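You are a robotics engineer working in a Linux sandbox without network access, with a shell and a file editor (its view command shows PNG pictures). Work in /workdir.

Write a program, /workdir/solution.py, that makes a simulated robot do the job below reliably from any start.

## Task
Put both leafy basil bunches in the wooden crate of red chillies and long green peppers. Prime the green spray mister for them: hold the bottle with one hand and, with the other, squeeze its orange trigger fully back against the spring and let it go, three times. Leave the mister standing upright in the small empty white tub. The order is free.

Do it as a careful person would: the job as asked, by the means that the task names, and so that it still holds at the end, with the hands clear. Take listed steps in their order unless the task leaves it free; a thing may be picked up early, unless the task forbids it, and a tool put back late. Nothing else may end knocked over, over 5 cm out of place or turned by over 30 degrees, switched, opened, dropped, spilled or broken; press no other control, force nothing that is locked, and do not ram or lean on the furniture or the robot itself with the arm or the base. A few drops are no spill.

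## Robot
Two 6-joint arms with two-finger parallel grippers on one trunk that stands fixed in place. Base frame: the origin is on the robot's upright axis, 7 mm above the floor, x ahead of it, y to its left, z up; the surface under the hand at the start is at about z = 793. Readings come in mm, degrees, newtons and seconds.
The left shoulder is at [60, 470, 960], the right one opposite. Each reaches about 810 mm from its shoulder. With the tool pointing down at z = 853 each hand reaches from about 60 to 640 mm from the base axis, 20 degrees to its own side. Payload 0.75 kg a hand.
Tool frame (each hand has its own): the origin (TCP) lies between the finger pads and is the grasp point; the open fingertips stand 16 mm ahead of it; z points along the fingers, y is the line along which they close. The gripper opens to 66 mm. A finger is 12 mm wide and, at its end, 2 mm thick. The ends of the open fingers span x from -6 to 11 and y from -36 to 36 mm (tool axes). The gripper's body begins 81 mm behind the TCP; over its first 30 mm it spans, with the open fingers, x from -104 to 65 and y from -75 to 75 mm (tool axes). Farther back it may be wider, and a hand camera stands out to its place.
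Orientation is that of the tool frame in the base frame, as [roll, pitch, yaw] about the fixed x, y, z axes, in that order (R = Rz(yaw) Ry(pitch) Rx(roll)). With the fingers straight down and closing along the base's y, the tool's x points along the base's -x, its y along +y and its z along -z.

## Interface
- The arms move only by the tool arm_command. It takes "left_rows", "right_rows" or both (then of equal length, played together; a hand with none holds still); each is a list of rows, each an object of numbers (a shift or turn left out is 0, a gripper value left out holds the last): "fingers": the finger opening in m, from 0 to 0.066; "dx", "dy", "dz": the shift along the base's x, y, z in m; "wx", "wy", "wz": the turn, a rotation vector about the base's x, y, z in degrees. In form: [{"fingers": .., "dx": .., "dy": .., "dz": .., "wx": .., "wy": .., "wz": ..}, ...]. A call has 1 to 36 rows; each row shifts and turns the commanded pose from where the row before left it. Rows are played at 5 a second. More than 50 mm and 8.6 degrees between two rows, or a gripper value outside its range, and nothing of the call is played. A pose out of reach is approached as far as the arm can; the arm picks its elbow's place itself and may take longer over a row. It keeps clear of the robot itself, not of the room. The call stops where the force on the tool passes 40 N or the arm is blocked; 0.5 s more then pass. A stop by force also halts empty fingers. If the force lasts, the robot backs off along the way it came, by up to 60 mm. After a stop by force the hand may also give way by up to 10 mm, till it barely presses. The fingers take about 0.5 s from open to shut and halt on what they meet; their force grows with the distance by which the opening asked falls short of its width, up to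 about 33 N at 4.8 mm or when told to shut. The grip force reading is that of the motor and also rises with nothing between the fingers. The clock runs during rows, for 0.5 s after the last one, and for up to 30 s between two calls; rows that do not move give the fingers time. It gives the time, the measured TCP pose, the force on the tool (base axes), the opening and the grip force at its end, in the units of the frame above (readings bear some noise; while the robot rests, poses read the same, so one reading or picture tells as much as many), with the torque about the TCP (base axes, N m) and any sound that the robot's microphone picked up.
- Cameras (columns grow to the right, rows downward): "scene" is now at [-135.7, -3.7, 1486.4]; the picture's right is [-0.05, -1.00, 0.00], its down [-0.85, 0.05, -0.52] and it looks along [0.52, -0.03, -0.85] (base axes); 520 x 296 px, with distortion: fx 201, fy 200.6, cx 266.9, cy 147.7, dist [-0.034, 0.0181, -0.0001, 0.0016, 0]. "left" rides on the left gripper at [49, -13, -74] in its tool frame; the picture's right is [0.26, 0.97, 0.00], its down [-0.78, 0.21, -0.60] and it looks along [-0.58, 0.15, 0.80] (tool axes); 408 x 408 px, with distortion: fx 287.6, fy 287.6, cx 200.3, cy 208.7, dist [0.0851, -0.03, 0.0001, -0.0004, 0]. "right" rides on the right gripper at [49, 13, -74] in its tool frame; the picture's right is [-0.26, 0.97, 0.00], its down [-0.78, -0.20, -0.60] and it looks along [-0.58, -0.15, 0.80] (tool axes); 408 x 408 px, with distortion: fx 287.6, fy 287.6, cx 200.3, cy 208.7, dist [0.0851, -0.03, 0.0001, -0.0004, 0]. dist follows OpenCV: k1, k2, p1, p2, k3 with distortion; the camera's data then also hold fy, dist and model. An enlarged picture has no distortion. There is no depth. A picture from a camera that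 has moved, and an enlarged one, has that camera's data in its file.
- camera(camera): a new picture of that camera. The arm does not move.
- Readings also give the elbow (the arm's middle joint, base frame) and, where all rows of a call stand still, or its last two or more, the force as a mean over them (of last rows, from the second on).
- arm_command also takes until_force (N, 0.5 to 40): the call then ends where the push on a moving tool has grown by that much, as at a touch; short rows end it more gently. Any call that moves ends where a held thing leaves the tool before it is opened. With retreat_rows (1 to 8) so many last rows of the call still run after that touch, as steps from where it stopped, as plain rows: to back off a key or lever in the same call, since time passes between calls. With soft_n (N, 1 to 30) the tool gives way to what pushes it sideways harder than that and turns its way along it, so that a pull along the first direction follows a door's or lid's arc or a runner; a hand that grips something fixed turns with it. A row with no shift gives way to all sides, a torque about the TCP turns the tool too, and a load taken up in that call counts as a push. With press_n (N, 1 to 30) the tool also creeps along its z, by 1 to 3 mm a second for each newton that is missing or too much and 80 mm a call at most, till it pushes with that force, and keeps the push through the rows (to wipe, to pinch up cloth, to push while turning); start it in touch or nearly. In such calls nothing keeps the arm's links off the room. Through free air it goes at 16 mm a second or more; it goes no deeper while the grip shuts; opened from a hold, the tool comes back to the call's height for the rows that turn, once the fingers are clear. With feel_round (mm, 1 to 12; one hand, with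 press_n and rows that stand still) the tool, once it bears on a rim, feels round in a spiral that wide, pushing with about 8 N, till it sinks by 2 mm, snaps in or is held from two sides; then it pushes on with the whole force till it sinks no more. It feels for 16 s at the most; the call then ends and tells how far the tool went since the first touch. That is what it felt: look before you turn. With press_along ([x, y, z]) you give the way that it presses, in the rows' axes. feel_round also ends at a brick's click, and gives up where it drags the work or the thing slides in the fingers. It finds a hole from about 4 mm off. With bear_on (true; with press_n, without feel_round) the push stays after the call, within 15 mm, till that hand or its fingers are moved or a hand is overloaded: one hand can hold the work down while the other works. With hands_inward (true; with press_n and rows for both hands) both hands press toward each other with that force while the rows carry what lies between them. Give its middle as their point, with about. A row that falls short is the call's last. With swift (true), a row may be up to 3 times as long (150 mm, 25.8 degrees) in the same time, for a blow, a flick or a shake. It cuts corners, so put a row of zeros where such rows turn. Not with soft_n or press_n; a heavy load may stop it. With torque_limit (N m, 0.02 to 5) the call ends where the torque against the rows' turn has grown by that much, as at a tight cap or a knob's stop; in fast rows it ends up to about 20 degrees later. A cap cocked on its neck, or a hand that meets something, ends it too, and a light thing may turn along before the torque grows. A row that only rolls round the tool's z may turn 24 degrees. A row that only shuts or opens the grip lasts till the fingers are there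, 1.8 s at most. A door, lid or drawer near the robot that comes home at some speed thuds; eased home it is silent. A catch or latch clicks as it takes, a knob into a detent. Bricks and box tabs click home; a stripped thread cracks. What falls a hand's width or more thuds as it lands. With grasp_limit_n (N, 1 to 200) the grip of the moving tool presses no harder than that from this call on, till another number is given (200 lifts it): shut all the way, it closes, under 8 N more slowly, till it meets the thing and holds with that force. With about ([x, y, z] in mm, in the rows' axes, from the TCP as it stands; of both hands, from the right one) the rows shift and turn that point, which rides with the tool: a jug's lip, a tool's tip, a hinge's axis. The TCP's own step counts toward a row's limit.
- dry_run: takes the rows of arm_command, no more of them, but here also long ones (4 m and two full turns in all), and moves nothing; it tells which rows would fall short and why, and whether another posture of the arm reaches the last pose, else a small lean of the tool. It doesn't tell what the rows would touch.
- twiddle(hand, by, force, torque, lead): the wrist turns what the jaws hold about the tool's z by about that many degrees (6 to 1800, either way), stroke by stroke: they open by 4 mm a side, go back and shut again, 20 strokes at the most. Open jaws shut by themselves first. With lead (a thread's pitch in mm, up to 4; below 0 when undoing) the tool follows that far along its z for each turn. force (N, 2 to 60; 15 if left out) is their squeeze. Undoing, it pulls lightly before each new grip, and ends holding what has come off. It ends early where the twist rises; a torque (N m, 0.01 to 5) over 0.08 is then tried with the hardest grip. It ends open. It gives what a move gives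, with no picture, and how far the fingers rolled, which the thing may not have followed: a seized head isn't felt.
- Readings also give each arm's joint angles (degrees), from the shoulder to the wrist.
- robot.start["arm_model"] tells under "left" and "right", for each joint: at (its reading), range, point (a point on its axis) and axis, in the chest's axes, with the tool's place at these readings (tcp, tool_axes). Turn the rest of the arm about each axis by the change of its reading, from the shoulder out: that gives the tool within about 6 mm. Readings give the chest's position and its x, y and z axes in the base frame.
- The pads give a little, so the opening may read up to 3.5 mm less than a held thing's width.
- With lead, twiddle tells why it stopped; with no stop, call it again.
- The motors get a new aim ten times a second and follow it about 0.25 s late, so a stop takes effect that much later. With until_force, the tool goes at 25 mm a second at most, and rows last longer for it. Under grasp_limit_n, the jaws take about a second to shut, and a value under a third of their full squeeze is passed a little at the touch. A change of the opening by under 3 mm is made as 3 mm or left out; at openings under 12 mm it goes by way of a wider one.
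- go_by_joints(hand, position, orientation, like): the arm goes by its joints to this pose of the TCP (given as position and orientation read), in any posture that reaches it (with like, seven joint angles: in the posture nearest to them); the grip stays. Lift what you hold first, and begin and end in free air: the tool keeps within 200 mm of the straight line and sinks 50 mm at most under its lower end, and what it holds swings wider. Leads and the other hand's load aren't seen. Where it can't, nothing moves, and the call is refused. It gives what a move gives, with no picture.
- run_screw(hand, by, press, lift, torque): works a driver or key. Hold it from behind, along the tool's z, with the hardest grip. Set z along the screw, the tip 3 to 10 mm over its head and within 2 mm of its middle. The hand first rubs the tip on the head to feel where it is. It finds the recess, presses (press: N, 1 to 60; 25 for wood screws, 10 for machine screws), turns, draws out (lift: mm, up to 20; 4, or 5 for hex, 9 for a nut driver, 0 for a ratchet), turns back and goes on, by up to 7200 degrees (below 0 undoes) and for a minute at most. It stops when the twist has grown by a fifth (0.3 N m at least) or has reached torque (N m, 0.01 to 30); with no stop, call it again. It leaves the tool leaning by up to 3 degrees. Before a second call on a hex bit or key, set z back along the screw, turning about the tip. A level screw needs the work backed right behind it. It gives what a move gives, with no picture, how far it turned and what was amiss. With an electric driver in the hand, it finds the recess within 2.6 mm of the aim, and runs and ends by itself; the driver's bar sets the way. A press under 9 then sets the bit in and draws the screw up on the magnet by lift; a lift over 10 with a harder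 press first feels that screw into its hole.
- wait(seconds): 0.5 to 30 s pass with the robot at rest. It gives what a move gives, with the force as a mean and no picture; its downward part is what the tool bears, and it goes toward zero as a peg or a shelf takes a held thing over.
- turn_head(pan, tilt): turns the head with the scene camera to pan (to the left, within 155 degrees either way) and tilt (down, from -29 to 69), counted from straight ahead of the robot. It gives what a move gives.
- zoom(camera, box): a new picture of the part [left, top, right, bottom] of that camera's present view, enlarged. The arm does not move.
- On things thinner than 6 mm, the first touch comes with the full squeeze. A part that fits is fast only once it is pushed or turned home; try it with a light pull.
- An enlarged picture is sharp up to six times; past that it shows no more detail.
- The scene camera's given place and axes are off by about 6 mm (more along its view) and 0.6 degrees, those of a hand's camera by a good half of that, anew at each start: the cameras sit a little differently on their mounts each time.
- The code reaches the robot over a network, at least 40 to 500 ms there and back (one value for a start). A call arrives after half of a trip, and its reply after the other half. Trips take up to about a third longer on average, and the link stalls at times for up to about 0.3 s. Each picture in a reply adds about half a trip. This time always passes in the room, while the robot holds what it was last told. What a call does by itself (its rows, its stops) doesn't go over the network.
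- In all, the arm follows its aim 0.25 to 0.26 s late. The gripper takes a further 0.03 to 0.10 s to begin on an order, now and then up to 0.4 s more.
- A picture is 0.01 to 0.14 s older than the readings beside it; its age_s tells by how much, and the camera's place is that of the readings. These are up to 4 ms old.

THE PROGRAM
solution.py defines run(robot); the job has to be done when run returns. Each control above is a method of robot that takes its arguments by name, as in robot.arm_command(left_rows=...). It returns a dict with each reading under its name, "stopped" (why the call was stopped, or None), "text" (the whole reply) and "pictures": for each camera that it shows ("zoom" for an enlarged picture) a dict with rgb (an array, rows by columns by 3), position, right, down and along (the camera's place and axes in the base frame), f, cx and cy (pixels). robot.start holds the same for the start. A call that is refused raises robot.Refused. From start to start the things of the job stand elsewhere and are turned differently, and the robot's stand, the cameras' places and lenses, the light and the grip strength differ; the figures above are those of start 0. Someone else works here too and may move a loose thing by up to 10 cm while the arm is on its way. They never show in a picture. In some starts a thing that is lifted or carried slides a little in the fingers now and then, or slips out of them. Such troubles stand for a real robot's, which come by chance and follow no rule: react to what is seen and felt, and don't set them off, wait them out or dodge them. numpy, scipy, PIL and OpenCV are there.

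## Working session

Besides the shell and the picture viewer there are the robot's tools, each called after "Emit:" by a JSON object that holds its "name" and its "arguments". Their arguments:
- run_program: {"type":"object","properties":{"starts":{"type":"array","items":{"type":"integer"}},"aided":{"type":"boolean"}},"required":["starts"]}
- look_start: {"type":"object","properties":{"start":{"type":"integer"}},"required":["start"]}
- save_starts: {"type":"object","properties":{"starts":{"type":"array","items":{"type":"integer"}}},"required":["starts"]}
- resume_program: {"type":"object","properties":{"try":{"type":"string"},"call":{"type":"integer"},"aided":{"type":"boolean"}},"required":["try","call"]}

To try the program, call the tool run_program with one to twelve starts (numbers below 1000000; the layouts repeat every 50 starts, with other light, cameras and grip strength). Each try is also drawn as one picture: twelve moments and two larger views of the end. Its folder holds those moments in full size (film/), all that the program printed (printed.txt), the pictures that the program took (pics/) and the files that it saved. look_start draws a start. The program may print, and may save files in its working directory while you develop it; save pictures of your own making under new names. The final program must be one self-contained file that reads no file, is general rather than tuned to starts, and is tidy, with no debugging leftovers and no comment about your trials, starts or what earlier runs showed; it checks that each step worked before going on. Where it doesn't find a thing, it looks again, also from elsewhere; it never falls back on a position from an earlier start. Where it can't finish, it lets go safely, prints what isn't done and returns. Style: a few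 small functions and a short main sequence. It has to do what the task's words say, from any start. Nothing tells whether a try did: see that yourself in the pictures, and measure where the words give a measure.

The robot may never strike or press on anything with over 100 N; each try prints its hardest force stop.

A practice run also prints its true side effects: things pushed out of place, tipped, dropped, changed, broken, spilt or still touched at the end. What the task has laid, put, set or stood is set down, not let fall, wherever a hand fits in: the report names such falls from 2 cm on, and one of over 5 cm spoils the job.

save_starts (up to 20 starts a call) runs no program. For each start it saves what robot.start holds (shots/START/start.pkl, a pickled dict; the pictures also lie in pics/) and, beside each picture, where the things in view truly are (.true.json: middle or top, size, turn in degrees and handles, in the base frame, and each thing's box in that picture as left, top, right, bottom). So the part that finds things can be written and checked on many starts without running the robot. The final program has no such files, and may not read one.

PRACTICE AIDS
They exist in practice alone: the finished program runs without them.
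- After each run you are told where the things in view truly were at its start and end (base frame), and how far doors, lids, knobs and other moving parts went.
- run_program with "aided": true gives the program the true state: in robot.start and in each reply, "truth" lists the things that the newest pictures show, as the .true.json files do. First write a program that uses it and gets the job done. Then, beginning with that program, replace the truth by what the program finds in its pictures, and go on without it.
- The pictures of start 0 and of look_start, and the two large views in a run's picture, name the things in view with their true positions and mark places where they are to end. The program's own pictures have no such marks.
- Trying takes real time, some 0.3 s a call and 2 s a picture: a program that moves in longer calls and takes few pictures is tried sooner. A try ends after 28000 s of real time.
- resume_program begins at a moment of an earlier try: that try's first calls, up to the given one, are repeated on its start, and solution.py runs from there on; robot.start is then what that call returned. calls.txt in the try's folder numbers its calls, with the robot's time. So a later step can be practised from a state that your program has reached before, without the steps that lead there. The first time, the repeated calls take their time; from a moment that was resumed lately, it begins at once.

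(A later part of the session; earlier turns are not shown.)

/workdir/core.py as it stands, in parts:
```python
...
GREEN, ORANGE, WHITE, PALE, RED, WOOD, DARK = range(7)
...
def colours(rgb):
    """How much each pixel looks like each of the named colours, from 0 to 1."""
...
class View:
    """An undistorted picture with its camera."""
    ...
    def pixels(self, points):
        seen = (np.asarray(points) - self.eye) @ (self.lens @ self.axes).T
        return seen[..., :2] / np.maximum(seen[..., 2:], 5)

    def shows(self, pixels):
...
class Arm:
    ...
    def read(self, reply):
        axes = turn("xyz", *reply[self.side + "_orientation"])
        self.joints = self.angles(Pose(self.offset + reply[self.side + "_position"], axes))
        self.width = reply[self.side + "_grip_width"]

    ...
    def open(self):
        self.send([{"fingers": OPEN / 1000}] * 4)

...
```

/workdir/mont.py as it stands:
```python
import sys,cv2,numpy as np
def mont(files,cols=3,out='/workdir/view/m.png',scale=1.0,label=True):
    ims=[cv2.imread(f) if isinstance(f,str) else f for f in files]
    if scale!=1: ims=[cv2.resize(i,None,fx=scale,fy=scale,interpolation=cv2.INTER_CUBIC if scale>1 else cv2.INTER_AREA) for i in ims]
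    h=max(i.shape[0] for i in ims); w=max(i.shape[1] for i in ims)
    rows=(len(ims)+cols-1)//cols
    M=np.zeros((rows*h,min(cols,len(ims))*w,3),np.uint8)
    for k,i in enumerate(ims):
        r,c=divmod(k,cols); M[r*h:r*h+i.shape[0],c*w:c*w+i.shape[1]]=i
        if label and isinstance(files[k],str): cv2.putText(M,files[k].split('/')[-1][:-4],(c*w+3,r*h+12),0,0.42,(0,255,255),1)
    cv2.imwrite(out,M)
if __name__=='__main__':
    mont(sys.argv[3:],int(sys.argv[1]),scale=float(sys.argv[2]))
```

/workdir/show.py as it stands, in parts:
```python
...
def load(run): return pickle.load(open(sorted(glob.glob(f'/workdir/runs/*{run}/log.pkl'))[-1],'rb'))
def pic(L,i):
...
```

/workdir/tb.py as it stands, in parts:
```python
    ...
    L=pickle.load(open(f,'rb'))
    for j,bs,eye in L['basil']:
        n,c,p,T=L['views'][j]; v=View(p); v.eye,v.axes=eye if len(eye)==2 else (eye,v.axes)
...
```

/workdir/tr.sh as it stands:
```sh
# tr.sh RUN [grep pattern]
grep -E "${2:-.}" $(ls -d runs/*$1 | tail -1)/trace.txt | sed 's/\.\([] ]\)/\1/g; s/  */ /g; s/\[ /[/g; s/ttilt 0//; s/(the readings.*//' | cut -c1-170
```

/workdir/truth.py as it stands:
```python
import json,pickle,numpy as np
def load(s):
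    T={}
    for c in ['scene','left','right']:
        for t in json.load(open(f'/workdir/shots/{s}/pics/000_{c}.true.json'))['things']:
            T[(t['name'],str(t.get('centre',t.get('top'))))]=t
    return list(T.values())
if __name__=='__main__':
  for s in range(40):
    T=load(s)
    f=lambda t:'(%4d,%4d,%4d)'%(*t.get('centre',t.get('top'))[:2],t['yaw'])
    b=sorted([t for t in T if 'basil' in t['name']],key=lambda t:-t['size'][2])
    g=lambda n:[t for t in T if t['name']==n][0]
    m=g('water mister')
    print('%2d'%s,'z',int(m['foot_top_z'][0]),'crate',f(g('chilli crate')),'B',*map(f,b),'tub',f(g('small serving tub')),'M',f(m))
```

Emit:
{"name": "run_program", "arguments": {"starts": [1,8,9,10,11,23,19,24], "aided": true}}

```text
start 1: the program ran to its end; ended at 269 s after 133 calls; force stops 0; side effects: basil was dropped, not set down; basil bunch was let fall 7 cm into its place; picture: runs/013_start1/film.png
truly, at the start (base frame, mm): basil bunch middle [391.0, 13.0, 841.0], turned -3.0 degrees; chilli crate middle [459.0, 258.0, 846.0], turned -93.0 degrees; basil bunch middle [387.0, -76.0, 833.0], turned -3.0 degrees; water mister middle [372.0, -163.0, 917.0], turned -21.0 degrees; water mister trigger middle [343.0, -152.0, 985.0], turned to -0.0 degrees (shut 0.0, open 20.0); small serving tub top [540.0, -250.0, 808.0], turned 174.0 degrees; red chilli middle [375.0, 193.0, 818.0], turned 104.0 degrees; red chilli middle [433.0, 180.0, 817.0], turned 179.0 degrees; red chilli middle [440.0, 162.0, 820.0], turned -172.0 degrees; red chilli middle [456.0, 152.0, 833.0], turned -178.0 degrees; small serving tub middle [540.0, -250.0, 832.0], turned 174.0 degrees; long green pepper middle [423.0, 279.0, 856.0],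 turned 81.0 degrees; red chilli middle [458.0, 190.0, 833.0], turned -173.0 degrees; long green pepper middle [383.0, 325.0, 873.0], turned -113.0 degrees; long green pepper middle [363.0, 297.0, 831.0], turned 86.0 degrees; long green pepper middle [384.0, 292.0, 829.0], turned 82.0 degrees
truly, at the end (base frame, mm): basil bunch middle [510.0, 170.0, 896.0], turned -64.0 degrees; chilli crate middle [459.0, 258.0, 846.0], turned -93.0 degrees; basil bunch middle [398.0, 38.0, 833.0], turned 37.0 degrees; water mister middle [372.0, -163.0, 917.0], turned -21.0 degrees; water mister trigger middle [343.0, -152.0, 985.0], turned to -0.0 degrees (shut 0.0, open 20.0); small serving tub top [540.0, -250.0, 808.0], turned 174.0 degrees; red chilli middle [440.0, 161.0, 819.0], turned -174.0 degrees; red chilli middle [455.0, 149.0, 833.0], turned 178.0 degrees; red chilli middle [433.0, 180.0, 817.0], turned 179.0 degrees; pink beef tomato middle [526.0, 32.0, 841.0], turned -84.0 degrees; red chilli middle [510.0, 148.0, 817.0], turned 166.0 degrees; red chilli middle [490.0, 180.0, 820.0], turned 163.0 degrees; red chilli middle [459.0, 190.0, 832.0], turned -173.0 degrees; red chilli middle [513.0, 168.0, 853.0], turned -158.0 degrees; red chilli middle [517.0, 166.0, 815.0], turned -179.0 degrees; red chilli middle [448.0, 212.0, 815.0], turned -180.0 degrees
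truly, parts that move: water mister trigger turns from 0 (shut) to 20 (open) degrees: -0 at the start, -0 to -0 on the way, -0 at the end
the basil is not where it was
stopped in row 15 (left hand): the held thing left the tool; the commanded pose is now the measured one
stopped in row 4 (left hand): the held thing left the tool; the commanded pose is now the measured one
stopped in row 4 (left hand): the held thing left the tool; the commanded pose is now the measured one

start 8: the program ran to its end; ended at 381 s after 218 calls; force stops 0; side effects: none; picture: runs/013_start8/film.png
truly, at the start (base frame, mm): basil bunch middle [325.0, 114.0, 844.0], turned 3.0 degrees; chilli crate middle [365.0, 366.0, 849.0], turned -87.0 degrees; basil bunch middle [346.0, -20.0, 836.0], turned -2.0 degrees; water mister middle [293.0, -184.0, 920.0], turned 103.0 degrees; water mister trigger middle [299.0, -214.0, 988.0], turned to -0.0 degrees (shut 0.0, open 20.0); small serving tub top [445.0, -145.0, 811.0], turned 31.0 degrees; red chilli middle [374.0, 259.0, 836.0], turned -172.0 degrees; red chilli middle [348.0, 285.0, 820.0], turned -175.0 degrees; red chilli middle [289.0, 291.0, 821.0], turned 111.0 degrees; pink beef tomato middle [457.0, 148.0, 844.0], turned -78.0 degrees; yellow oxheart tomato middle [525.0, 245.0, 946.0], turned -75.0 degrees; red chilli middle [372.0, 297.0, 836.0], turned -166.0 degrees; small serving tub middle [445.0, -145.0, 835.0], turned 31.0 degrees; yellow oxheart tomato middle [554.0, 159.0, 932.0], turned -73.0 degrees; red chilli middle [430.0, 281.0, 858.0], turned -148.0 degrees; red chilli middle [405.0, 292.0, 823.0], turned 171.0 degrees
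truly, at the end (base frame, mm): basil bunch middle [292.0, 298.0, 878.0], turned 115.0 degrees; chilli crate middle [365.0, 366.0, 849.0], turned -87.0 degrees; basil bunch middle [402.0, 318.0, 896.0], turned 120.0 degrees; water mister middle [451.0, -141.0, 924.0], turned -146.0 degrees; water mister trigger middle [476.0, -124.0, 992.0], turned to -0.0 degrees (shut 0.0, open 20.0); small serving tub top [445.0, -145.0, 811.0], turned 31.0 degrees; long green pepper middle [282.0, 423.0, 876.0], turned -106.0 degrees; long green pepper middle [272.0, 447.0, 867.0], turned -96.0 degrees; long green pepper middle [330.0, 421.0, 882.0], turned 98.0 degrees; long green pepper middle [306.0, 421.0, 867.0], turned -95.0 degrees; long green pepper middle [299.0, 431.0, 851.0], turned -102.0 degrees; long green pepper middle [362.0, 394.0, 877.0], turned 101.0 degrees; long green pepper middle [350.0, 395.0, 862.0], turned 88.0 degrees; long green pepper middle [358.0, 494.0, 844.0], turned 3.0 degrees; long green pepper middle [328.0, 381.0, 859.0], turned 88.0 degrees; long green pepper middle [371.0, 402.0, 861.0], turned -92.0 degrees
truly, parts that move: water mister trigger turns from 0 (shut) to 20 (open) degrees: -0 at the start, -0 to 20 on the way, -0 at the end
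the basil is not where it was

start 9: the program ran to its end; ended at 441 s after 236 calls; force stops 1, the hardest at 45 N; side effects: chilli crate was pushed out of place; picture: runs/013_start9/film.png
truly, at the start (base frame, mm): basil bunch middle [343.0, 81.0, 843.0], turned -3.0 degrees; chilli crate middle [408.0, 328.0, 848.0], turned -93.0 degrees; basil bunch middle [306.0, -38.0, 835.0], turned 172.0 degrees; water mister middle [342.0, -230.0, 919.0], turned -143.0 degrees; water mister trigger middle [367.0, -211.0, 987.0], turned to -0.0 degrees (shut 0.0, open 20.0); small serving tub top [505.0, -112.0, 810.0], turned 86.0 degrees; red chilli middle [325.0, 262.0, 820.0], turned 105.0 degrees; red chilli middle [406.0, 221.0, 835.0], turned -178.0 degrees; red chilli middle [383.0, 249.0, 819.0], turned 179.0 degrees; red chilli middle [390.0, 231.0, 822.0], turned -172.0 degrees; small serving tub middle [505.0, -112.0, 834.0], turned 86.0 degrees; red chilli middle [408.0, 259.0, 836.0], turned -172.0 degrees; yellow oxheart tomato middle [555.0, 191.0, 945.0], turned -81.0 degrees; pink beef tomato middle [477.0, 102.0, 843.0], turned -84.0 degrees; red chilli middle [450.0, 203.0, 820.0], turned 170.0 degrees; long green pepper middle [372.0, 348.0, 858.0], turned 82.0 degrees
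truly, at the end (base frame, mm): basil bunch middle [368.0, 245.0, 903.0], turned -79.0 degrees; chilli crate middle [419.0, 396.0, 848.0], turned -95.0 degrees; basil bunch middle [476.0, 327.0, 880.0], turned 86.0 degrees; water mister middle [499.0, -100.0, 923.0], turned -94.0 degrees; water mister trigger middle [501.0, -69.0, 991.0], turned to -0.0 degrees (shut 0.0, open 20.0); long green pepper middle [337.0, 489.0, 859.0], turned -108.0 degrees; long green pepper middle [351.0, 463.0, 851.0], turned -118.0 degrees; long green pepper middle [373.0, 426.0, 863.0], turned 48.0 degrees; long green pepper middle [370.0, 442.0, 842.0], turned -124.0 degrees; long green pepper middle [368.0, 391.0, 848.0], turned 57.0 degrees; long green pepper middle [418.0, 402.0, 860.0], turned 71.0 degrees; long green pepper middle [346.0, 430.0, 826.0], turned 81.0 degrees; long green pepper middle [404.0, 406.0, 848.0], turned 58.0 degrees; long green pepper middle [370.0, 449.0, 824.0], turned -97.0 degrees; long green pepper middle [386.0, 498.0, 821.0], turned -47.0 degrees; long green pepper middle [432.0, 520.0, 841.0], turned -4.0 degrees
truly, parts that move: water mister trigger turns from 0 (shut) to 20 (open) degrees: -0 at the start, -0 to 20 on the way, -0 at the end
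the basil is not where it was
stopped in row 4 (left hand): the held thing left the tool; the commanded pose is now the measured one
stopped in row 7 (left hand): the force on the tool passed its limit at 45 N (the readings are from after the stop); the commanded pose is now the measured one

start 10: the program ran to its end; ended at 407 s after 238 calls; force stops 0; side effects: none; picture: runs/013_start10/film.png
truly, at the start (base frame, mm): basil bunch middle [383.0, 81.0, 831.0], turned -7.0 degrees; chilli crate middle [464.0, 322.0, 835.0], turned -97.0 degrees; basil bunch middle [383.0, -76.0, 823.0], turned 68.0 degrees; water mister middle [403.0, -199.0, 907.0], turned -14.0 degrees; water mister trigger middle [373.0, -192.0, 975.0], turned to -0.0 degrees (shut 0.0, open 20.0); small serving tub top [506.0, -85.0, 797.0], turned -97.0 degrees; red chilli middle [377.0, 262.0, 807.0], turned 101.0 degrees; red chilli middle [434.0, 246.0, 806.0], turned 176.0 degrees; red chilli middle [455.0, 216.0, 823.0], turned 179.0 degrees; pink beef tomato middle [519.0, 93.0, 831.0], turned -88.0 degrees; red chilli middle [460.0, 254.0, 823.0], turned -176.0 degrees; red chilli middle [492.0, 243.0, 809.0], turned 161.0 degrees; red chilli middle [514.0, 229.0, 844.0], turned -157.0 degrees; long green pepper middle [430.0, 345.0, 846.0], turned 78.0 degrees; small serving tub middle [506.0, -85.0, 822.0], turned -97.0 degrees; yellow oxheart tomato middle [602.0, 177.0, 933.0], turned -85.0 degrees
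truly, at the end (base frame, mm): basil bunch middle [516.0, 229.0, 866.0], turned 82.0 degrees; chilli crate middle [464.0, 323.0, 835.0], turned -97.0 degrees; basil bunch middle [410.0, 261.0, 869.0], turned 101.0 degrees; water mister middle [508.0, -77.0, 910.0], turned -96.0 degrees; water mister trigger middle [512.0, -47.0, 978.0], turned to -0.0 degrees (shut 0.0, open 20.0); small serving tub top [506.0, -85.0, 797.0], turned -97.0 degrees; long green pepper middle [386.0, 418.0, 853.0], turned -106.0 degrees; long green pepper middle [393.0, 393.0, 861.0], turned -116.0 degrees; long green pepper middle [416.0, 387.0, 853.0], turned -106.0 degrees; long green pepper middle [440.0, 381.0, 869.0], turned 88.0 degrees; long green pepper middle [411.0, 397.0, 837.0], turned -111.0 degrees; long green pepper middle [371.0, 366.0, 820.0], turned 83.0 degrees; long green pepper middle [466.0, 349.0, 863.0], turned 91.0 degrees; long green pepper middle [430.0, 343.0, 846.0], turned 77.0 degrees; long green pepper middle [455.0, 352.0, 848.0], turned 78.0 degrees; long green pepper middle [479.0, 450.0, 830.0], turned -7.0 degrees
truly, parts that move: water mister trigger turns from 0 (shut) to 20 (open) degrees: -0 at the start, -0 to 20 on the way, -0 at the end
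the basil is not where it was

start 11: the program ran to its end; ended at 329 s after 196 calls; force stops 0; side effects: none; picture: runs/013_start11/film.png
truly, at the start (base frame, mm): basil bunch middle [373.0, 84.0, 836.0], turned 6.0 degrees; chilli crate middle [400.0, 337.0, 840.0], turned -84.0 degrees; basil bunch middle [382.0, -5.0, 828.0], turned 6.0 degrees; water mister middle [425.0, -134.0, 912.0], turned -68.0 degrees; water mister trigger middle [414.0, -105.0, 980.0], turned to -0.0 degrees (shut 0.0, open 20.0); small serving tub top [528.0, -53.0, 802.0], turned -84.0 degrees; red chilli middle [365.0, 222.0, 812.0], turned 11.0 degrees; red chilli middle [414.0, 231.0, 828.0], turned -169.0 degrees; red chilli middle [313.0, 256.0, 810.0], turned 104.0 degrees; red chilli middle [328.0, 259.0, 812.0], turned 113.0 degrees; red chilli middle [387.0, 255.0, 811.0], turned -172.0 degrees; red chilli middle [397.0, 239.0, 814.0], turned -163.0 degrees; red chilli middle [409.0, 204.0, 810.0], turned -12.0 degrees; red chilli middle [411.0, 269.0, 828.0], turned -164.0 degrees; long green pepper middle [362.0, 352.0, 851.0], turned 90.0 degrees; yellow oxheart tomato middle [566.0, 224.0, 938.0], turned -72.0 degrees
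truly, at the end (base frame, mm): basil bunch middle [371.0, 266.0, 885.0], turned 89.0 degrees; chilli crate middle [400.0, 337.0, 840.0], turned -84.0 degrees; basil bunch middle [462.0, 278.0, 876.0], turned 104.0 degrees; water mister middle [529.0, -40.0, 915.0], turned -96.0 degrees; water mister trigger middle [533.0, -9.0, 983.0], turned to -0.0 degrees (shut 0.0, open 20.0); small serving tub top [528.0, -53.0, 802.0], turned -84.0 degrees; long green pepper middle [315.0, 390.0, 867.0], turned -104.0 degrees; long green pepper middle [304.0, 414.0, 858.0], turned -93.0 degrees; long green pepper middle [363.0, 390.0, 874.0], turned 101.0 degrees; long green pepper middle [339.0, 390.0, 858.0], turned -93.0 degrees; long green pepper middle [333.0, 399.0, 842.0], turned -99.0 degrees; long green pepper middle [397.0, 365.0, 869.0], turned 104.0 degrees; long green pepper middle [388.0, 465.0, 835.0], turned 5.0 degrees; long green pepper middle [386.0, 365.0, 854.0], turned 91.0 degrees; long green pepper middle [405.0, 373.0, 852.0], turned -89.0 degrees; long green pepper middle [363.0, 351.0, 851.0], turned 90.0 degrees
truly, parts that move: water mister trigger turns from 0 (shut) to 20 (open) degrees: -0 at the start, -0 to 20 on the way, -0 at the end

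start 23: the program ran to its end; ended at 252 s after 123 calls; force stops 0; side effects: basil bunch was let fall 3 cm into its place; picture: runs/013_start23/film.png
truly, at the start (base frame, mm): basil bunch middle [435.0, 48.0, 827.0], turned 4.0 degrees; chilli crate middle [469.0, 300.0, 831.0], turned -86.0 degrees; basil bunch middle [432.0, -119.0, 819.0], turned 110.0 degrees; water mister middle [474.0, -242.0, 903.0], turned 146.0 degrees; small serving tub top [588.0, -78.0, 793.0], turned 2.0 degrees; red chilli middle [395.0, 224.0, 803.0], turned 112.0 degrees; red chilli middle [430.0, 186.0, 803.0], turned 10.0 degrees; red chilli middle [454.0, 219.0, 802.0], turned -173.0 degrees; long green pepper middle [384.0, 356.0, 859.0], turned -105.0 degrees; long green pepper middle [431.0, 316.0, 842.0], turned 89.0 degrees; red chilli middle [463.0, 202.0, 805.0], turned -165.0 degrees; long green pepper middle [369.0, 325.0, 817.0], turned 94.0 degrees; long green pepper middle [432.0, 355.0, 865.0], turned 98.0 degrees; red chilli middle [480.0, 194.0, 819.0], turned -171.0 degrees; long green pepper middle [408.0, 355.0, 850.0], turned -94.0 degrees; long green pepper middle [390.0, 323.0, 814.0], turned 90.0 degrees
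truly, at the end (base frame, mm): basil bunch middle [536.0, 241.0, 875.0], turned 86.0 degrees; chilli crate middle [469.0, 300.0, 831.0], turned -86.0 degrees; basil bunch middle [434.0, -139.0, 819.0], turned 128.0 degrees; water mister middle [474.0, -242.0, 903.0], turned 146.0 degrees; small serving tub top [588.0, -78.0, 793.0], turned 2.0 degrees; small serving tub middle [588.0, -78.0, 818.0], turned 2.0 degrees; pickling cucumber middle [724.0, -102.0, 939.0], turned 98.0 degrees; pickling cucumber middle [713.0, -74.0, 891.0], turned 94.0 degrees; pickling cucumber middle [719.0, -43.0, 882.0], turned 143.0 degrees; pink beef tomato middle [566.0, 85.0, 827.0], turned -77.0 degrees; pickling cucumber middle [725.0, -17.0, 915.0], turned 93.0 degrees; pickling cucumber middle [732.0, -81.0, 848.0], turned -91.0 degrees; pickling cucumber middle [766.0, -83.0, 943.0], turned 118.0 degrees; yellow oxheart tomato middle [663.0, 97.0, 914.0], turned -71.0 degrees; pickling cucumber middle [729.0, -14.0, 845.0], turned -137.0 degrees; pickling cucumber middle [755.0, -17.0, 898.0], turned 92.0 degrees
truly, parts that move: water mister trigger turns from 0 (shut) to 20 (open) degrees: -0 at the start, -0 to -0 on the way, -0 at the end
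stopped in row 6 (right hand): the held thing left the tool; the commanded pose is now the measured one
stopped in row 6 (right hand): the held thing left the tool; the commanded pose is now the measured one
stopped in row 6 (right hand): the held thing left the tool; the commanded pose is now the measured one
the basil is not where it was

start 19: the program ran to its end; ended at 1749 s after 928 calls; force stops 0; side effects: basil is still touched; basil was dropped, not set down; basil bunch was let fall 10 cm into its place; picture: runs/013_start19/film.png
truly, at the start (base frame, mm): basil bunch middle [308.0, -20.0, 827.0], turned 0.0 degrees; chilli crate middle [359.0, 230.0, 832.0], turned -90.0 degrees; basil bunch middle [288.0, -178.0, 819.0], turned 16.0 degrees; water mister middle [264.0, -301.0, 903.0], turned 65.0 degrees; water mister trigger middle [251.0, -329.0, 971.0], turned to -0.0 degrees (shut 0.0, open 20.0); small serving tub top [450.0, -170.0, 794.0], turned -90.0 degrees; red chilli middle [363.0, 123.0, 819.0], turned -175.0 degrees; yellow oxheart tomato middle [514.0, 101.0, 929.0], turned -78.0 degrees; red chilli middle [346.0, 132.0, 806.0], turned -169.0 degrees; red chilli middle [338.0, 150.0, 803.0], turned -177.0 degrees; pink beef tomato middle [441.0, 8.0, 827.0], turned -81.0 degrees; red chilli middle [280.0, 159.0, 803.0], turned 108.0 degrees; red chilli middle [264.0, 157.0, 801.0], turned 99.0 degrees; red chilli middle [408.0, 107.0, 804.0], turned 173.0 degrees; red chilli middle [363.0, 161.0, 819.0], turned -169.0 degrees; red chilli middle [420.0, 142.0, 841.0], turned -151.0 degrees
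truly, at the end (base frame, mm): basil bunch middle [425.0, 166.0, 874.0], turned 62.0 degrees; chilli crate middle [359.0, 230.0, 832.0], turned -90.0 degrees; basil bunch middle [203.0, -73.0, 818.0], turned 92.0 degrees; water mister middle [264.0, -301.0, 903.0], turned 65.0 degrees; water mister trigger middle [251.0, -329.0, 971.0], turned to -0.0 degrees (shut 0.0, open 20.0); small serving tub top [453.0, -170.0, 794.0], turned -91.0 degrees; red chilli middle [280.0, 159.0, 803.0], turned 108.0 degrees; red chilli middle [338.0, 149.0, 802.0], turned -177.0 degrees; red chilli middle [346.0, 131.0, 805.0], turned -171.0 degrees; red chilli middle [360.0, 123.0, 819.0], turned -178.0 degrees; long green pepper middle [261.0, 262.0, 817.0], turned 90.0 degrees; long green pepper middle [282.0, 258.0, 814.0], turned 86.0 degrees; red chilli middle [407.0, 105.0, 804.0], turned 170.0 degrees; red chilli middle [363.0, 161.0, 817.0], turned -169.0 degrees; red chilli middle [351.0, 182.0, 801.0], turned -176.0 degrees
truly, parts that move: water mister trigger turns from 0 (shut) to 20 (open) degrees: -0 at the start, -0 to -0 on the way, -0 at the end
stopped in row 8 (left hand): the held thing left the tool; the commanded pose is now the measured one
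stopped in row 5 (left hand): the held thing left the tool; the commanded pose is now the measured one
the left arm did not get to its place
the left arm did not get to its place

start 24: the program ran to its end; ended at 292 s after 149 calls; force stops 1, the hardest at 43 N; side effects: basil was dropped, not set down; basil bunch was let fall 8 cm into its place; picture: runs/013_start24/film.png
truly, at the start (base frame, mm): basil bunch middle [380.0, 94.0, 836.0], turned 165.0 degrees; chilli crate middle [488.0, 338.0, 841.0], turned -96.0 degrees; basil bunch middle [365.0, -64.0, 828.0], turned -6.0 degrees; water mister middle [506.0, -223.0, 912.0], turned 15.0 degrees; water mister trigger middle [476.0, -231.0, 980.0], turned to -0.0 degrees (shut 0.0, open 20.0); small serving tub top [529.0, -88.0, 803.0], turned 99.0 degrees; small serving tub middle [529.0, -88.0, 827.0], turned 99.0 degrees; red chilli middle [458.0, 261.0, 812.0], turned 176.0 degrees; red chilli middle [480.0, 231.0, 828.0], turned 179.0 degrees; pickling cucumber middle [665.0, -105.0, 949.0], turned 88.0 degrees; red chilli middle [484.0, 269.0, 829.0], turned -176.0 degrees; pink beef tomato middle [543.0, 108.0, 836.0], turned -87.0 degrees; long green pepper middle [453.0, 360.0, 851.0], turned 78.0 degrees; red chilli middle [516.0, 258.0, 815.0], turned 161.0 degrees; pickling cucumber middle [674.0, -183.0, 930.0], turned -71.0 degrees; red chilli middle [475.0, 292.0, 811.0], turned 177.0 degrees
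truly, at the end (base frame, mm): basil bunch middle [534.0, 264.0, 885.0], turned 94.0 degrees; chilli crate middle [488.0, 338.0, 841.0], turned -96.0 degrees; basil bunch middle [371.0, 123.0, 828.0], turned 49.0 degrees; water mister middle [506.0, -223.0, 912.0], turned 15.0 degrees; water mister trigger middle [476.0, -231.0, 980.0], turned to -0.0 degrees (shut 0.0, open 20.0); small serving tub top [529.0, -88.0, 803.0], turned 99.0 degrees; red chilli middle [478.0, 228.0, 829.0], turned 177.0 degrees; red chilli middle [458.0, 260.0, 812.0], turned 176.0 degrees; pink beef tomato middle [543.0, 108.0, 836.0], turned -87.0 degrees; red chilli middle [516.0, 258.0, 815.0], turned 160.0 degrees; red chilli middle [533.0, 226.0, 813.0], turned 164.0 degrees; red chilli middle [484.0, 269.0, 827.0], turned -176.0 degrees; red chilli middle [475.0, 292.0, 811.0], turned 177.0 degrees; red chilli middle [542.0, 243.0, 810.0], turned 178.0 degrees; red chilli middle [535.0, 253.0, 844.0], turned -166.0 degrees; red chilli middle [502.0, 296.0, 826.0], turned 175.0 degrees
truly, parts that move: water mister trigger turns from 0 (shut) to 20 (open) degrees: -0 at the start, -0 to -0 on the way, -0 at the end
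stopped in row 14 (left hand): the held thing left the tool; the commanded pose is now the measured one
the left arm did not get to its place
the basil slipped out
stopped in row 6 (left hand): the held thing left the tool; the commanded pose is now the measured one
```

```bash
cd /workdir && for s in 1 23 24 9; do echo == $s; sh tr.sh 013_start$s 'basil v|shut|open|!!|PRINT|^\S+ \S+ [a-z_]+$' | grep -v "PRINT stopped" | head -40 | cut -c1-140; done
```

```text
== 1
[7 13s] basil v1 | [361 -82 801] -11 ERR [-26 -8] -8 112 | [366 4 801] -3 ERR [-24 -10] -0 113
[8 13s] calibrate
[31 73s] basil v9 | [351 -81 814] -11 ERR [-35 -7] -8 112 | [358 5 812] -7 ERR [-32 -10] -4 113
[32 73s] move_basil
[35 87s] basil v11 | [365 5 812] -8 ERR [-26 -9] -5 113 | [342 -71 814] 100 ERR [-46 2] 103 112
[38 91s] basil v12 | [387 -3 812] -7 ERR [-32 -9] -3 113 | [342 -68 814] -59 ERR [-46 6] -56 112
[38 91s] PRINT the basil is not where it was
[44 104s] basil v13 | [346 -80 819] 149 ERR [-41 -6] 152 112 | [380 -3 816] -25 ERR [-39 -10] -21 113
[45 104s] move_basil
[48 113s] basil v15 | [384 -0 816] 149 ERR [-35 -7] 153 113 | [339 -66 819] -86 ERR [-49 7] -83 112
[53 119s] basil v16 | [383 0 816] 145 ERR [-36 -6] 149 113
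[59 128s] shut left w 61.0 [383 1 840] lean 8 q [-55 56 51 1 65 -21]
[63 140s] open left [500 175 888]
[70 152s] basil v17 | [342 -80 823] 143 ERR [-45 -6] 146 112
[71 152s] move_basil
[75 167s] basil v19 | [365 -81 822] -40 ERR [-22 -7] -37 112
[78 170s] basil v20 | [368 -81 822] -40 ERR [-19 -6] -37 112
[87 183s] shut left w 57.0 [369 -84 848] lean 16 q [-62 68 29 4 68 156]
[90 191s] !! [] stopped in row 15 (left hand): the held thing left the tool; the commanded pose is now the measured one
[91 193s] open left [389 71 933]
[99 209s] basil v21 | [341 29 822] 140 ERR [-46 7] 105 112
[100 209s] move_basil
[103 218s] basil v23 | [351 37 822] -41 ERR [-32 9] -76 112
[106 222s] basil v24 | [352 40 821] -42 ERR [-31 10] -77 112
[112 230s] shut left w 63.3 [354 40 851] lean 8 q [-58 52 57 9 72 -4]
[113 232s] !! [] stopped in row 4 (left hand): the held thing left the tool; the commanded pose is now the measured one
[114 234s] open left [353 39 870]
[121 247s] basil v25 | [349 24 825] -37 ERR [-48 6] -66 112
[122 247s] move_basil
[125 256s] basil v27 | [354 27 824] -38 ERR [-42 6] -67 112
[127 258s] basil v28 | [353 28 824] -37 ERR [-42 7] -66 112
[132 267s] shut left w 48.1 [354 30 850] lean 15 q [-61 56 51 15 78 -28]
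[133 269s] !! [] stopped in row 4 (left hand): the held thing left the tool; the commanded pose is now the measured one
== 23
[7 13s] basil v1 | [411 -125 804] 125 ERR [2 22] 15 112 | [391 45 803] 2 ERR [-44 0] -2 113
[8 13s] calibrate
[31 69s] basil v9 | [415 -125 799] 126 ERR [-0 18] 16 112 | [396 45 797] 3 ERR [-39 -0] -1 113
[32 69s] move_basil
[35 84s] basil v11 | [395 45 797] 6 ERR [-40 0] 2 113
[37 86s] basil v12 | [396 46 797] 12 ERR [-39 1] 8 113
[42 94s] shut left w 56.4 [396 46 822] lean 15 q [-56 64 41 15 80 -71]
[46 105s] open left [516 230 873]
[53 118s] basil v13 | [413 -124 803] 128 ERR [2 19] 18 112
[54 118s] move_basil
[57 128s] basil v15 | [438 -131 803] 108 ERR [-13 -1] -2 112
[61 132s] basil v16 | [438 -136 803] 108 ERR [-18 0] -2 112
[66 141s] shut right w 55.2 [437 -137 827] lean 8 q [41 54 58 2 76 -68]
[67 143s] !! [] stopped in row 6 (right hand): the held thing left the tool; the commanded pose is now the measured one
[68 145s] open right [438 -137 876]
[75 157s] basil v17 | [409 -129 807] 129 ERR [2 24] 21 112
[76 157s] move_basil
[79 168s] basil v19 | [441 -138 807] 117 ERR [-16 -4] 9 112
[81 170s] basil v20 | [443 -143 807] 122 ERR [-21 -4] 14 112
[87 178s] shut right w 59.0 [443 -144 831] lean 15 q [40 59 49 1 87 -83]
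[88 181s] !! [] stopped in row 6 (right hand): the held thing left the tool; the commanded pose is now the measured one
[89 183s] open right [445 -143 897]
[97 198s] basil v21 | [400 -125 812] 133 ERR [15 21] 9 112
[98 198s] move_basil
[101 209s] basil v23 | [438 -133 811] 128 ERR [-13 -5] 4 112
[104 212s] basil v24 | [443 -138 811] 127 ERR [-20 -7] 3 112
[110 221s] shut right w 54.4 [442 -139 835] lean 8 q [41 54 57 0 77 -87]
[111 224s] !! [] stopped in row 6 (right hand): the held thing left the tool; the commanded pose is now the measured one
[112 226s] open right [443 -138 892]
[119 240s] basil v25 | [404 -137 817] 134 ERR [20 23] 6 112
[120 240s] move_basil
[123 251s] basil v27 | [446 -145 815] 131 ERR [-12 -6] 3 112
[123 251s] PRINT the basil is not where it was
== 24
[7 13s] basil v1 | [385 90 803] 175 ERR [-6 3] 10 113 | [334 -55 804] -16 ERR [-31 6] -10 112
[8 13s] calibrate
[31 70s] basil v9 | [386 89 807] 164 ERR [-7 3] -1 113 | [330 -53 810] -17 ERR [-36 7] -11 112
[32 70s] move_basil
[36 84s] basil v11 | [361 -45 809] -141 ERR [-6 19] -135 112 | [397 96 807] 157 ERR [-16 -7] -8 113
[40 88s] basil v12 | [399 96 807] 158 ERR [-18 -7] -7 113
[47 98s] shut left w 56.8 [397 97 831] lean 0 q [-48 50 64 -0 66 155]
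[52 119s] open left [531 262 883]
[58 130s] basil v13 | [326 -52 815] 144 ERR [-40 8] 150 112
[59 130s] move_basil
[63 144s] basil v15 | [346 -54 814] -40 ERR [-20 8] -34 112
[66 147s] basil v16 | [347 -54 814] -39 ERR [-19 8] -33 112
[74 158s] shut left w 57.4 [349 -53 842] lean 15 q [-62 59 47 5 60 155]
[77 165s] !! [] stopped in row 14 (left hand): the held thing left the tool; the commanded pose is now the measured one
[78 167s] open left [406 169 930]
[84 180s] basil v17 | [358 111 814] -69 ERR [-39 18] -121 112
[85 180s] move_basil
[88 188s] basil v19 | [373 128 813] -69 ERR [-17 16] -121 112
[90 190s] basil v20 | [373 128 813] -69 ERR [-16 16] -121 112
[98 200s] !! [] stopped in row 2 (left hand): the force on the tool passed its limit at 43 N 
[99 202s] PRINT the left arm did not get to its place
[106 214s] basil v21 | [354 112 816] -61 ERR [-38 19] -114 112
[107 214s] move_basil
[110 222s] basil v23 | [368 127 815] -62 ERR [-18 17] -115 112
[113 226s] basil v24 | [368 129 815] -62 ERR [-16 17] -115 112
[121 241s] shut left w 63.4 [372 127 851] lean 1 q [-48 41 78 0 61 14]
[125 254s] PRINT the basil slipped out
[126 256s] open left [436 273 889]
[133 268s] basil v25 | [344 112 819] -58 ERR [-40 18] -109 112
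[134 268s] move_basil
[137 275s] basil v27 | [358 129 818] 124 ERR [-17 18] 73 112
[140 279s] basil v28 | [358 131 818] 124 ERR [-16 20] 73 112
[148 289s] shut left w 63.7 [360 130 851] lean 1 q [-48 39 80 0 60 8]
[149 292s] !! [] stopped in row 6 (left hand): the held thing left the tool; the commanded pose is now the measured one
== 9
[7 13s] basil v1 | [316 -37 800] 168 ERR [-10 -3] -4 112 | [323 84 800] -4 ERR [-21 2] -1 113
[8 13s] calibrate
[31 70s] basil v9 | [313 -36 806] 168 ERR [-6 -2] -4 112 | [318 83 806] -5 ERR [-25 1] -2 113
[32 70s] move_basil
[35 83s] basil v11 | [324 88 806] -7 ERR [-19 6] -4 113 | [300 -25 806] 152 ERR [7 -12] -20 112
[37 85s] basil v12 | [314 132 806] -6 ERR [-17 4] -6 113
[37 85s] PRINT the basil is not where it was
[43 97s] basil v13 | [313 -36 805] 168 ERR [-6 -3] -4 112 | [310 129 805] -3 ERR [-21 1] -3 113
[44 97s] move_basil
[48 110s] basil v15 | [320 -34 805] 163 ERR [-13 -6] -9 112
[51 113s] basil v16 | [322 -35 805] 167 ERR [-16 -5] -5 112
[56 120s] shut left w 54.0 [323 -36 830] lean 8 q [-62 59 48 -4 65 132]
[61 140s] open left [459 262 884]
[68 152s] basil v17 | [310 129 805] -3 ERR [-21 1] -3 113
[69 152s] move_basil
[72 162s] basil v19 | [314 133 805] 5 ERR [-17 5] 5 113
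[76 166s] basil v20 | [312 134 805] 9 ERR [-19 6] 9 113
[84 176s] shut left w 62.8 [311 132 833] lean 8 q [-57 38 87 8 58 79]
[85 178s] !! [] stopped in row 4 (left hand): the held thing left the tool; the commanded pose is now the measured one
[86 180s] open left [312 134 863]
[93 194s] basil v21 | [314 131 804] 11 ERR [-21 2] -2 113
[94 194s] move_basil
[97 205s] basil v23 | [312 129 804] 18 ERR [-23 0] 5 113
[100 207s] basil v24 | [310 131 804] 22 ERR [-25 3] 9 113
[107 216s] shut left w 60.8 [310 132 831] lean 0 q [-54 36 90 -0 54 74]
[110 225s] !! [] stopped in row 7 (left hand): the force on the tool passed its limit at 45 N 
[111 226s] open left [371 263 905]
[118 238s] basil v25
[119 238s] bring_mister
[128 254s] shut right w 23.6 [334 -232 1013] lean 0 q [40 12 87 -0 81 3]
[143 273s] open right [326 -88 1013]
[150 284s] basil v30
[151 284s] prime
[162 310s] shut right w 41.2 [329 -96 915] lean 70 q [33 29 115 107 54 37]
[181 342s] !! ['heard: click'] None
[181 342s] shut left w 51.2 [329 -73 974] lean 70 q [-80 49 65 80 60 73]
[182 344s] open left [332 -72 974]
[183 346s] !! ['heard: click'] None
[183 346s] shut left w 50.4 [330 -73 974] lean 70 q [-80 49 65 80 60 73]
[184 348s] open left [332 -71 973]
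```

View /workdir/runs/013_start1/film.png

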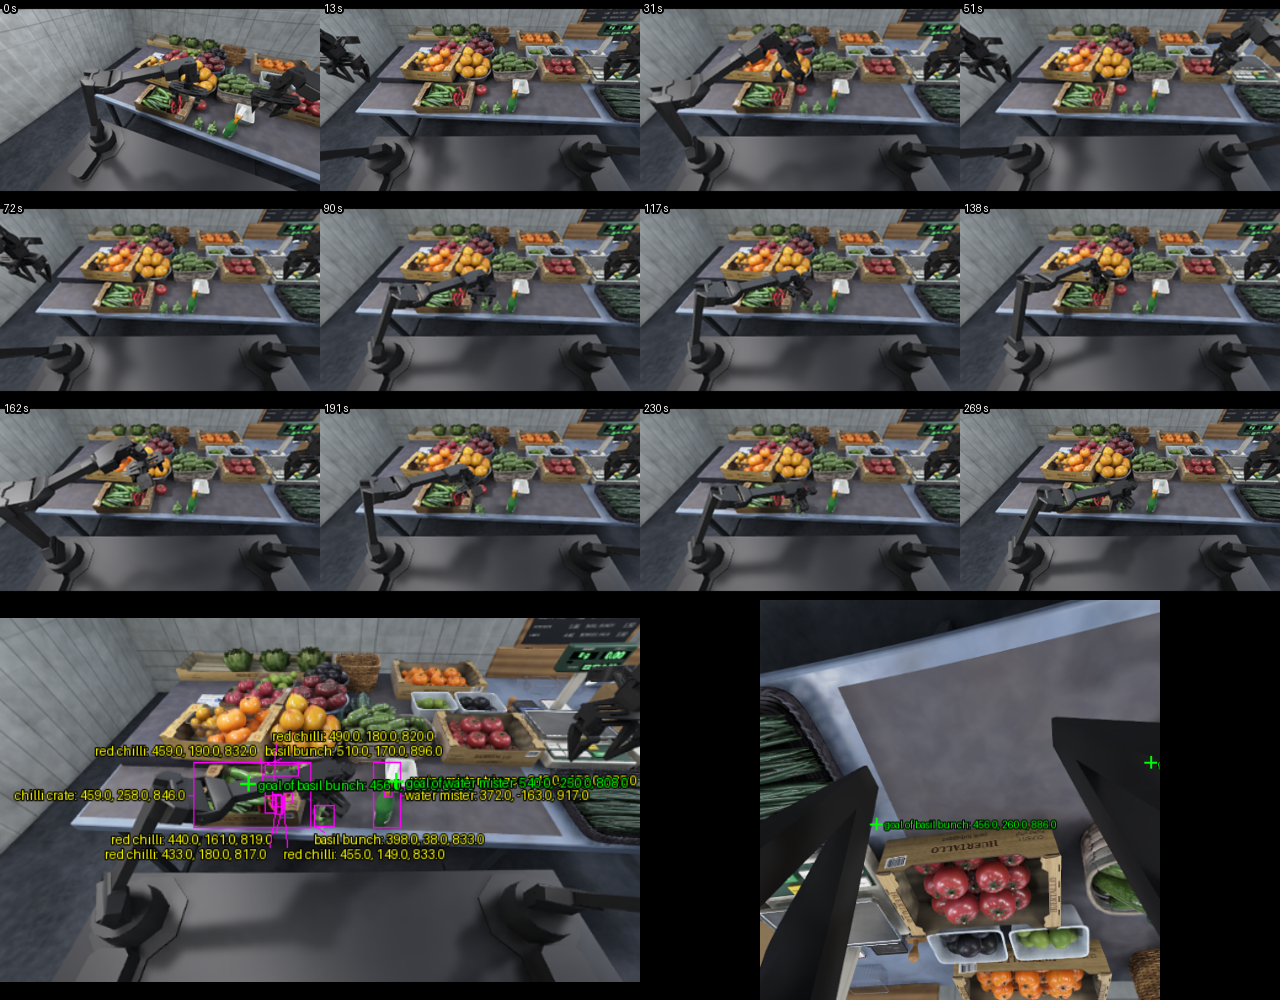

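```bash
cd /workdir && cat > sg.py <<'E'
"""sg.py run:id ... : views with green mask"""
from show import *
ims=[]
for a in sys.argv[1:]:
    r,i=a.split(':'); L=load(r); im=pic(L,int(i)); v=View(L['views'][int(i)][2])
    cs,_=cv2.findContours((v.colours[GREEN]>0.3).astype(np.uint8),cv2.RETR_LIST,1); cv2.drawContours(im,cs,-1,(255,0,255),1)
    cv2.putText(im,r,(3,30),0,.5,(0,255,255),1); ims.append(im)
cols=min(len(ims),3 if len(ims)<7 else 4); mont(ims,cols,scale=min(1,1500/cols/max(i.shape[1] for i in ims)))
E
python3 sg.py 013_start1:9 013_start1:16 013_start1:20 013_start1:24 013_start24:16 013_start24:20 013_start9:24 013_start23:16
```

```text
(no output)
```

View /workdir/view/m.png

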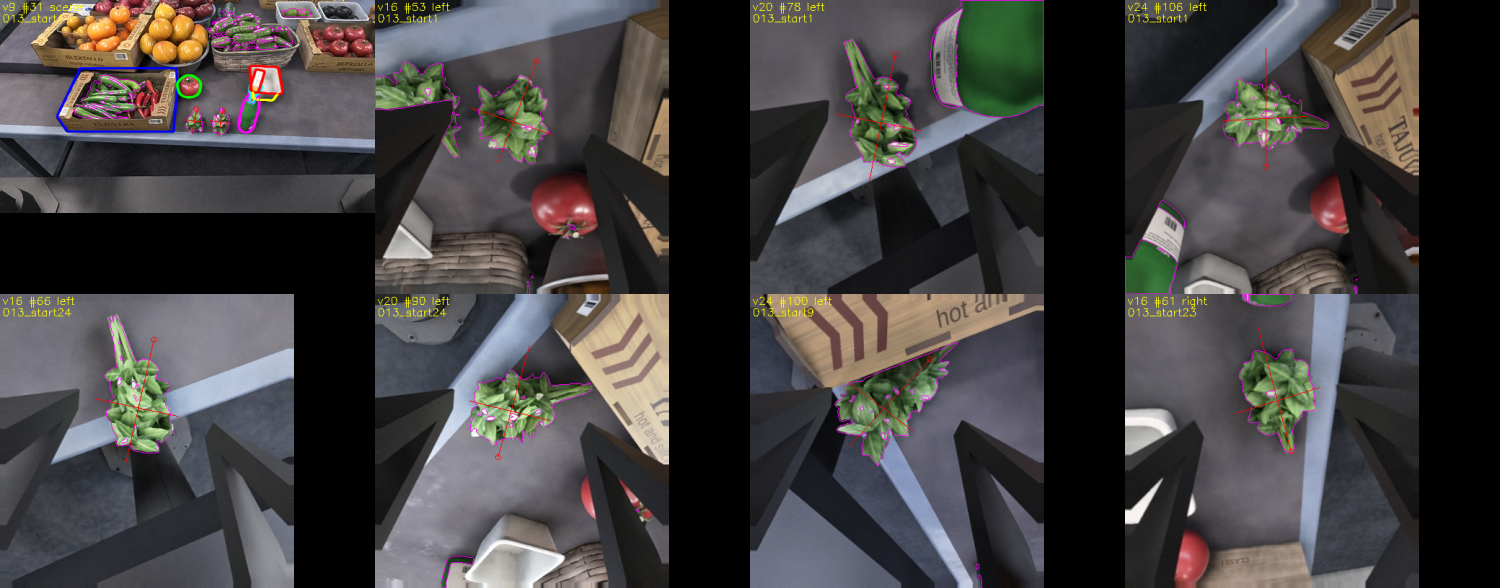

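```bash
cd /workdir && python3 - <<'E'
s=open('core.py').read()
s=s.replace('''        seen = (np.asarray(points) - self.eye) @ (self.lens @ self.axes).T
        return seen[..., :2] / np.maximum(seen[..., 2:], 5)
''','''        seen = (np.asarray(points) - self.eye) @ self.axes.T
        return seen[..., :2] / np.maximum(seen[..., 2:], 5) * self.lens.diagonal()[:2] + self.lens[:2, 2]
''')
open('core.py','w').write(s)
E
sed -i "s/for j,bs,eye in L\['basil'\]:/for j,bs,eye in L['basil'][:22]:/" tb.py; python3 tb.py && python3 tb2.py | tail -1
```

```text
218
11 ['011_start23 r12', '012_start26 r12', '012_start26 r15', '013_start1 l11', '013_start1 l12', '013_start10 l20', '013_start11 l12', '013_start8 l12', '013_start9 l20', '013_start9 l23', '013_start9 l24']
```

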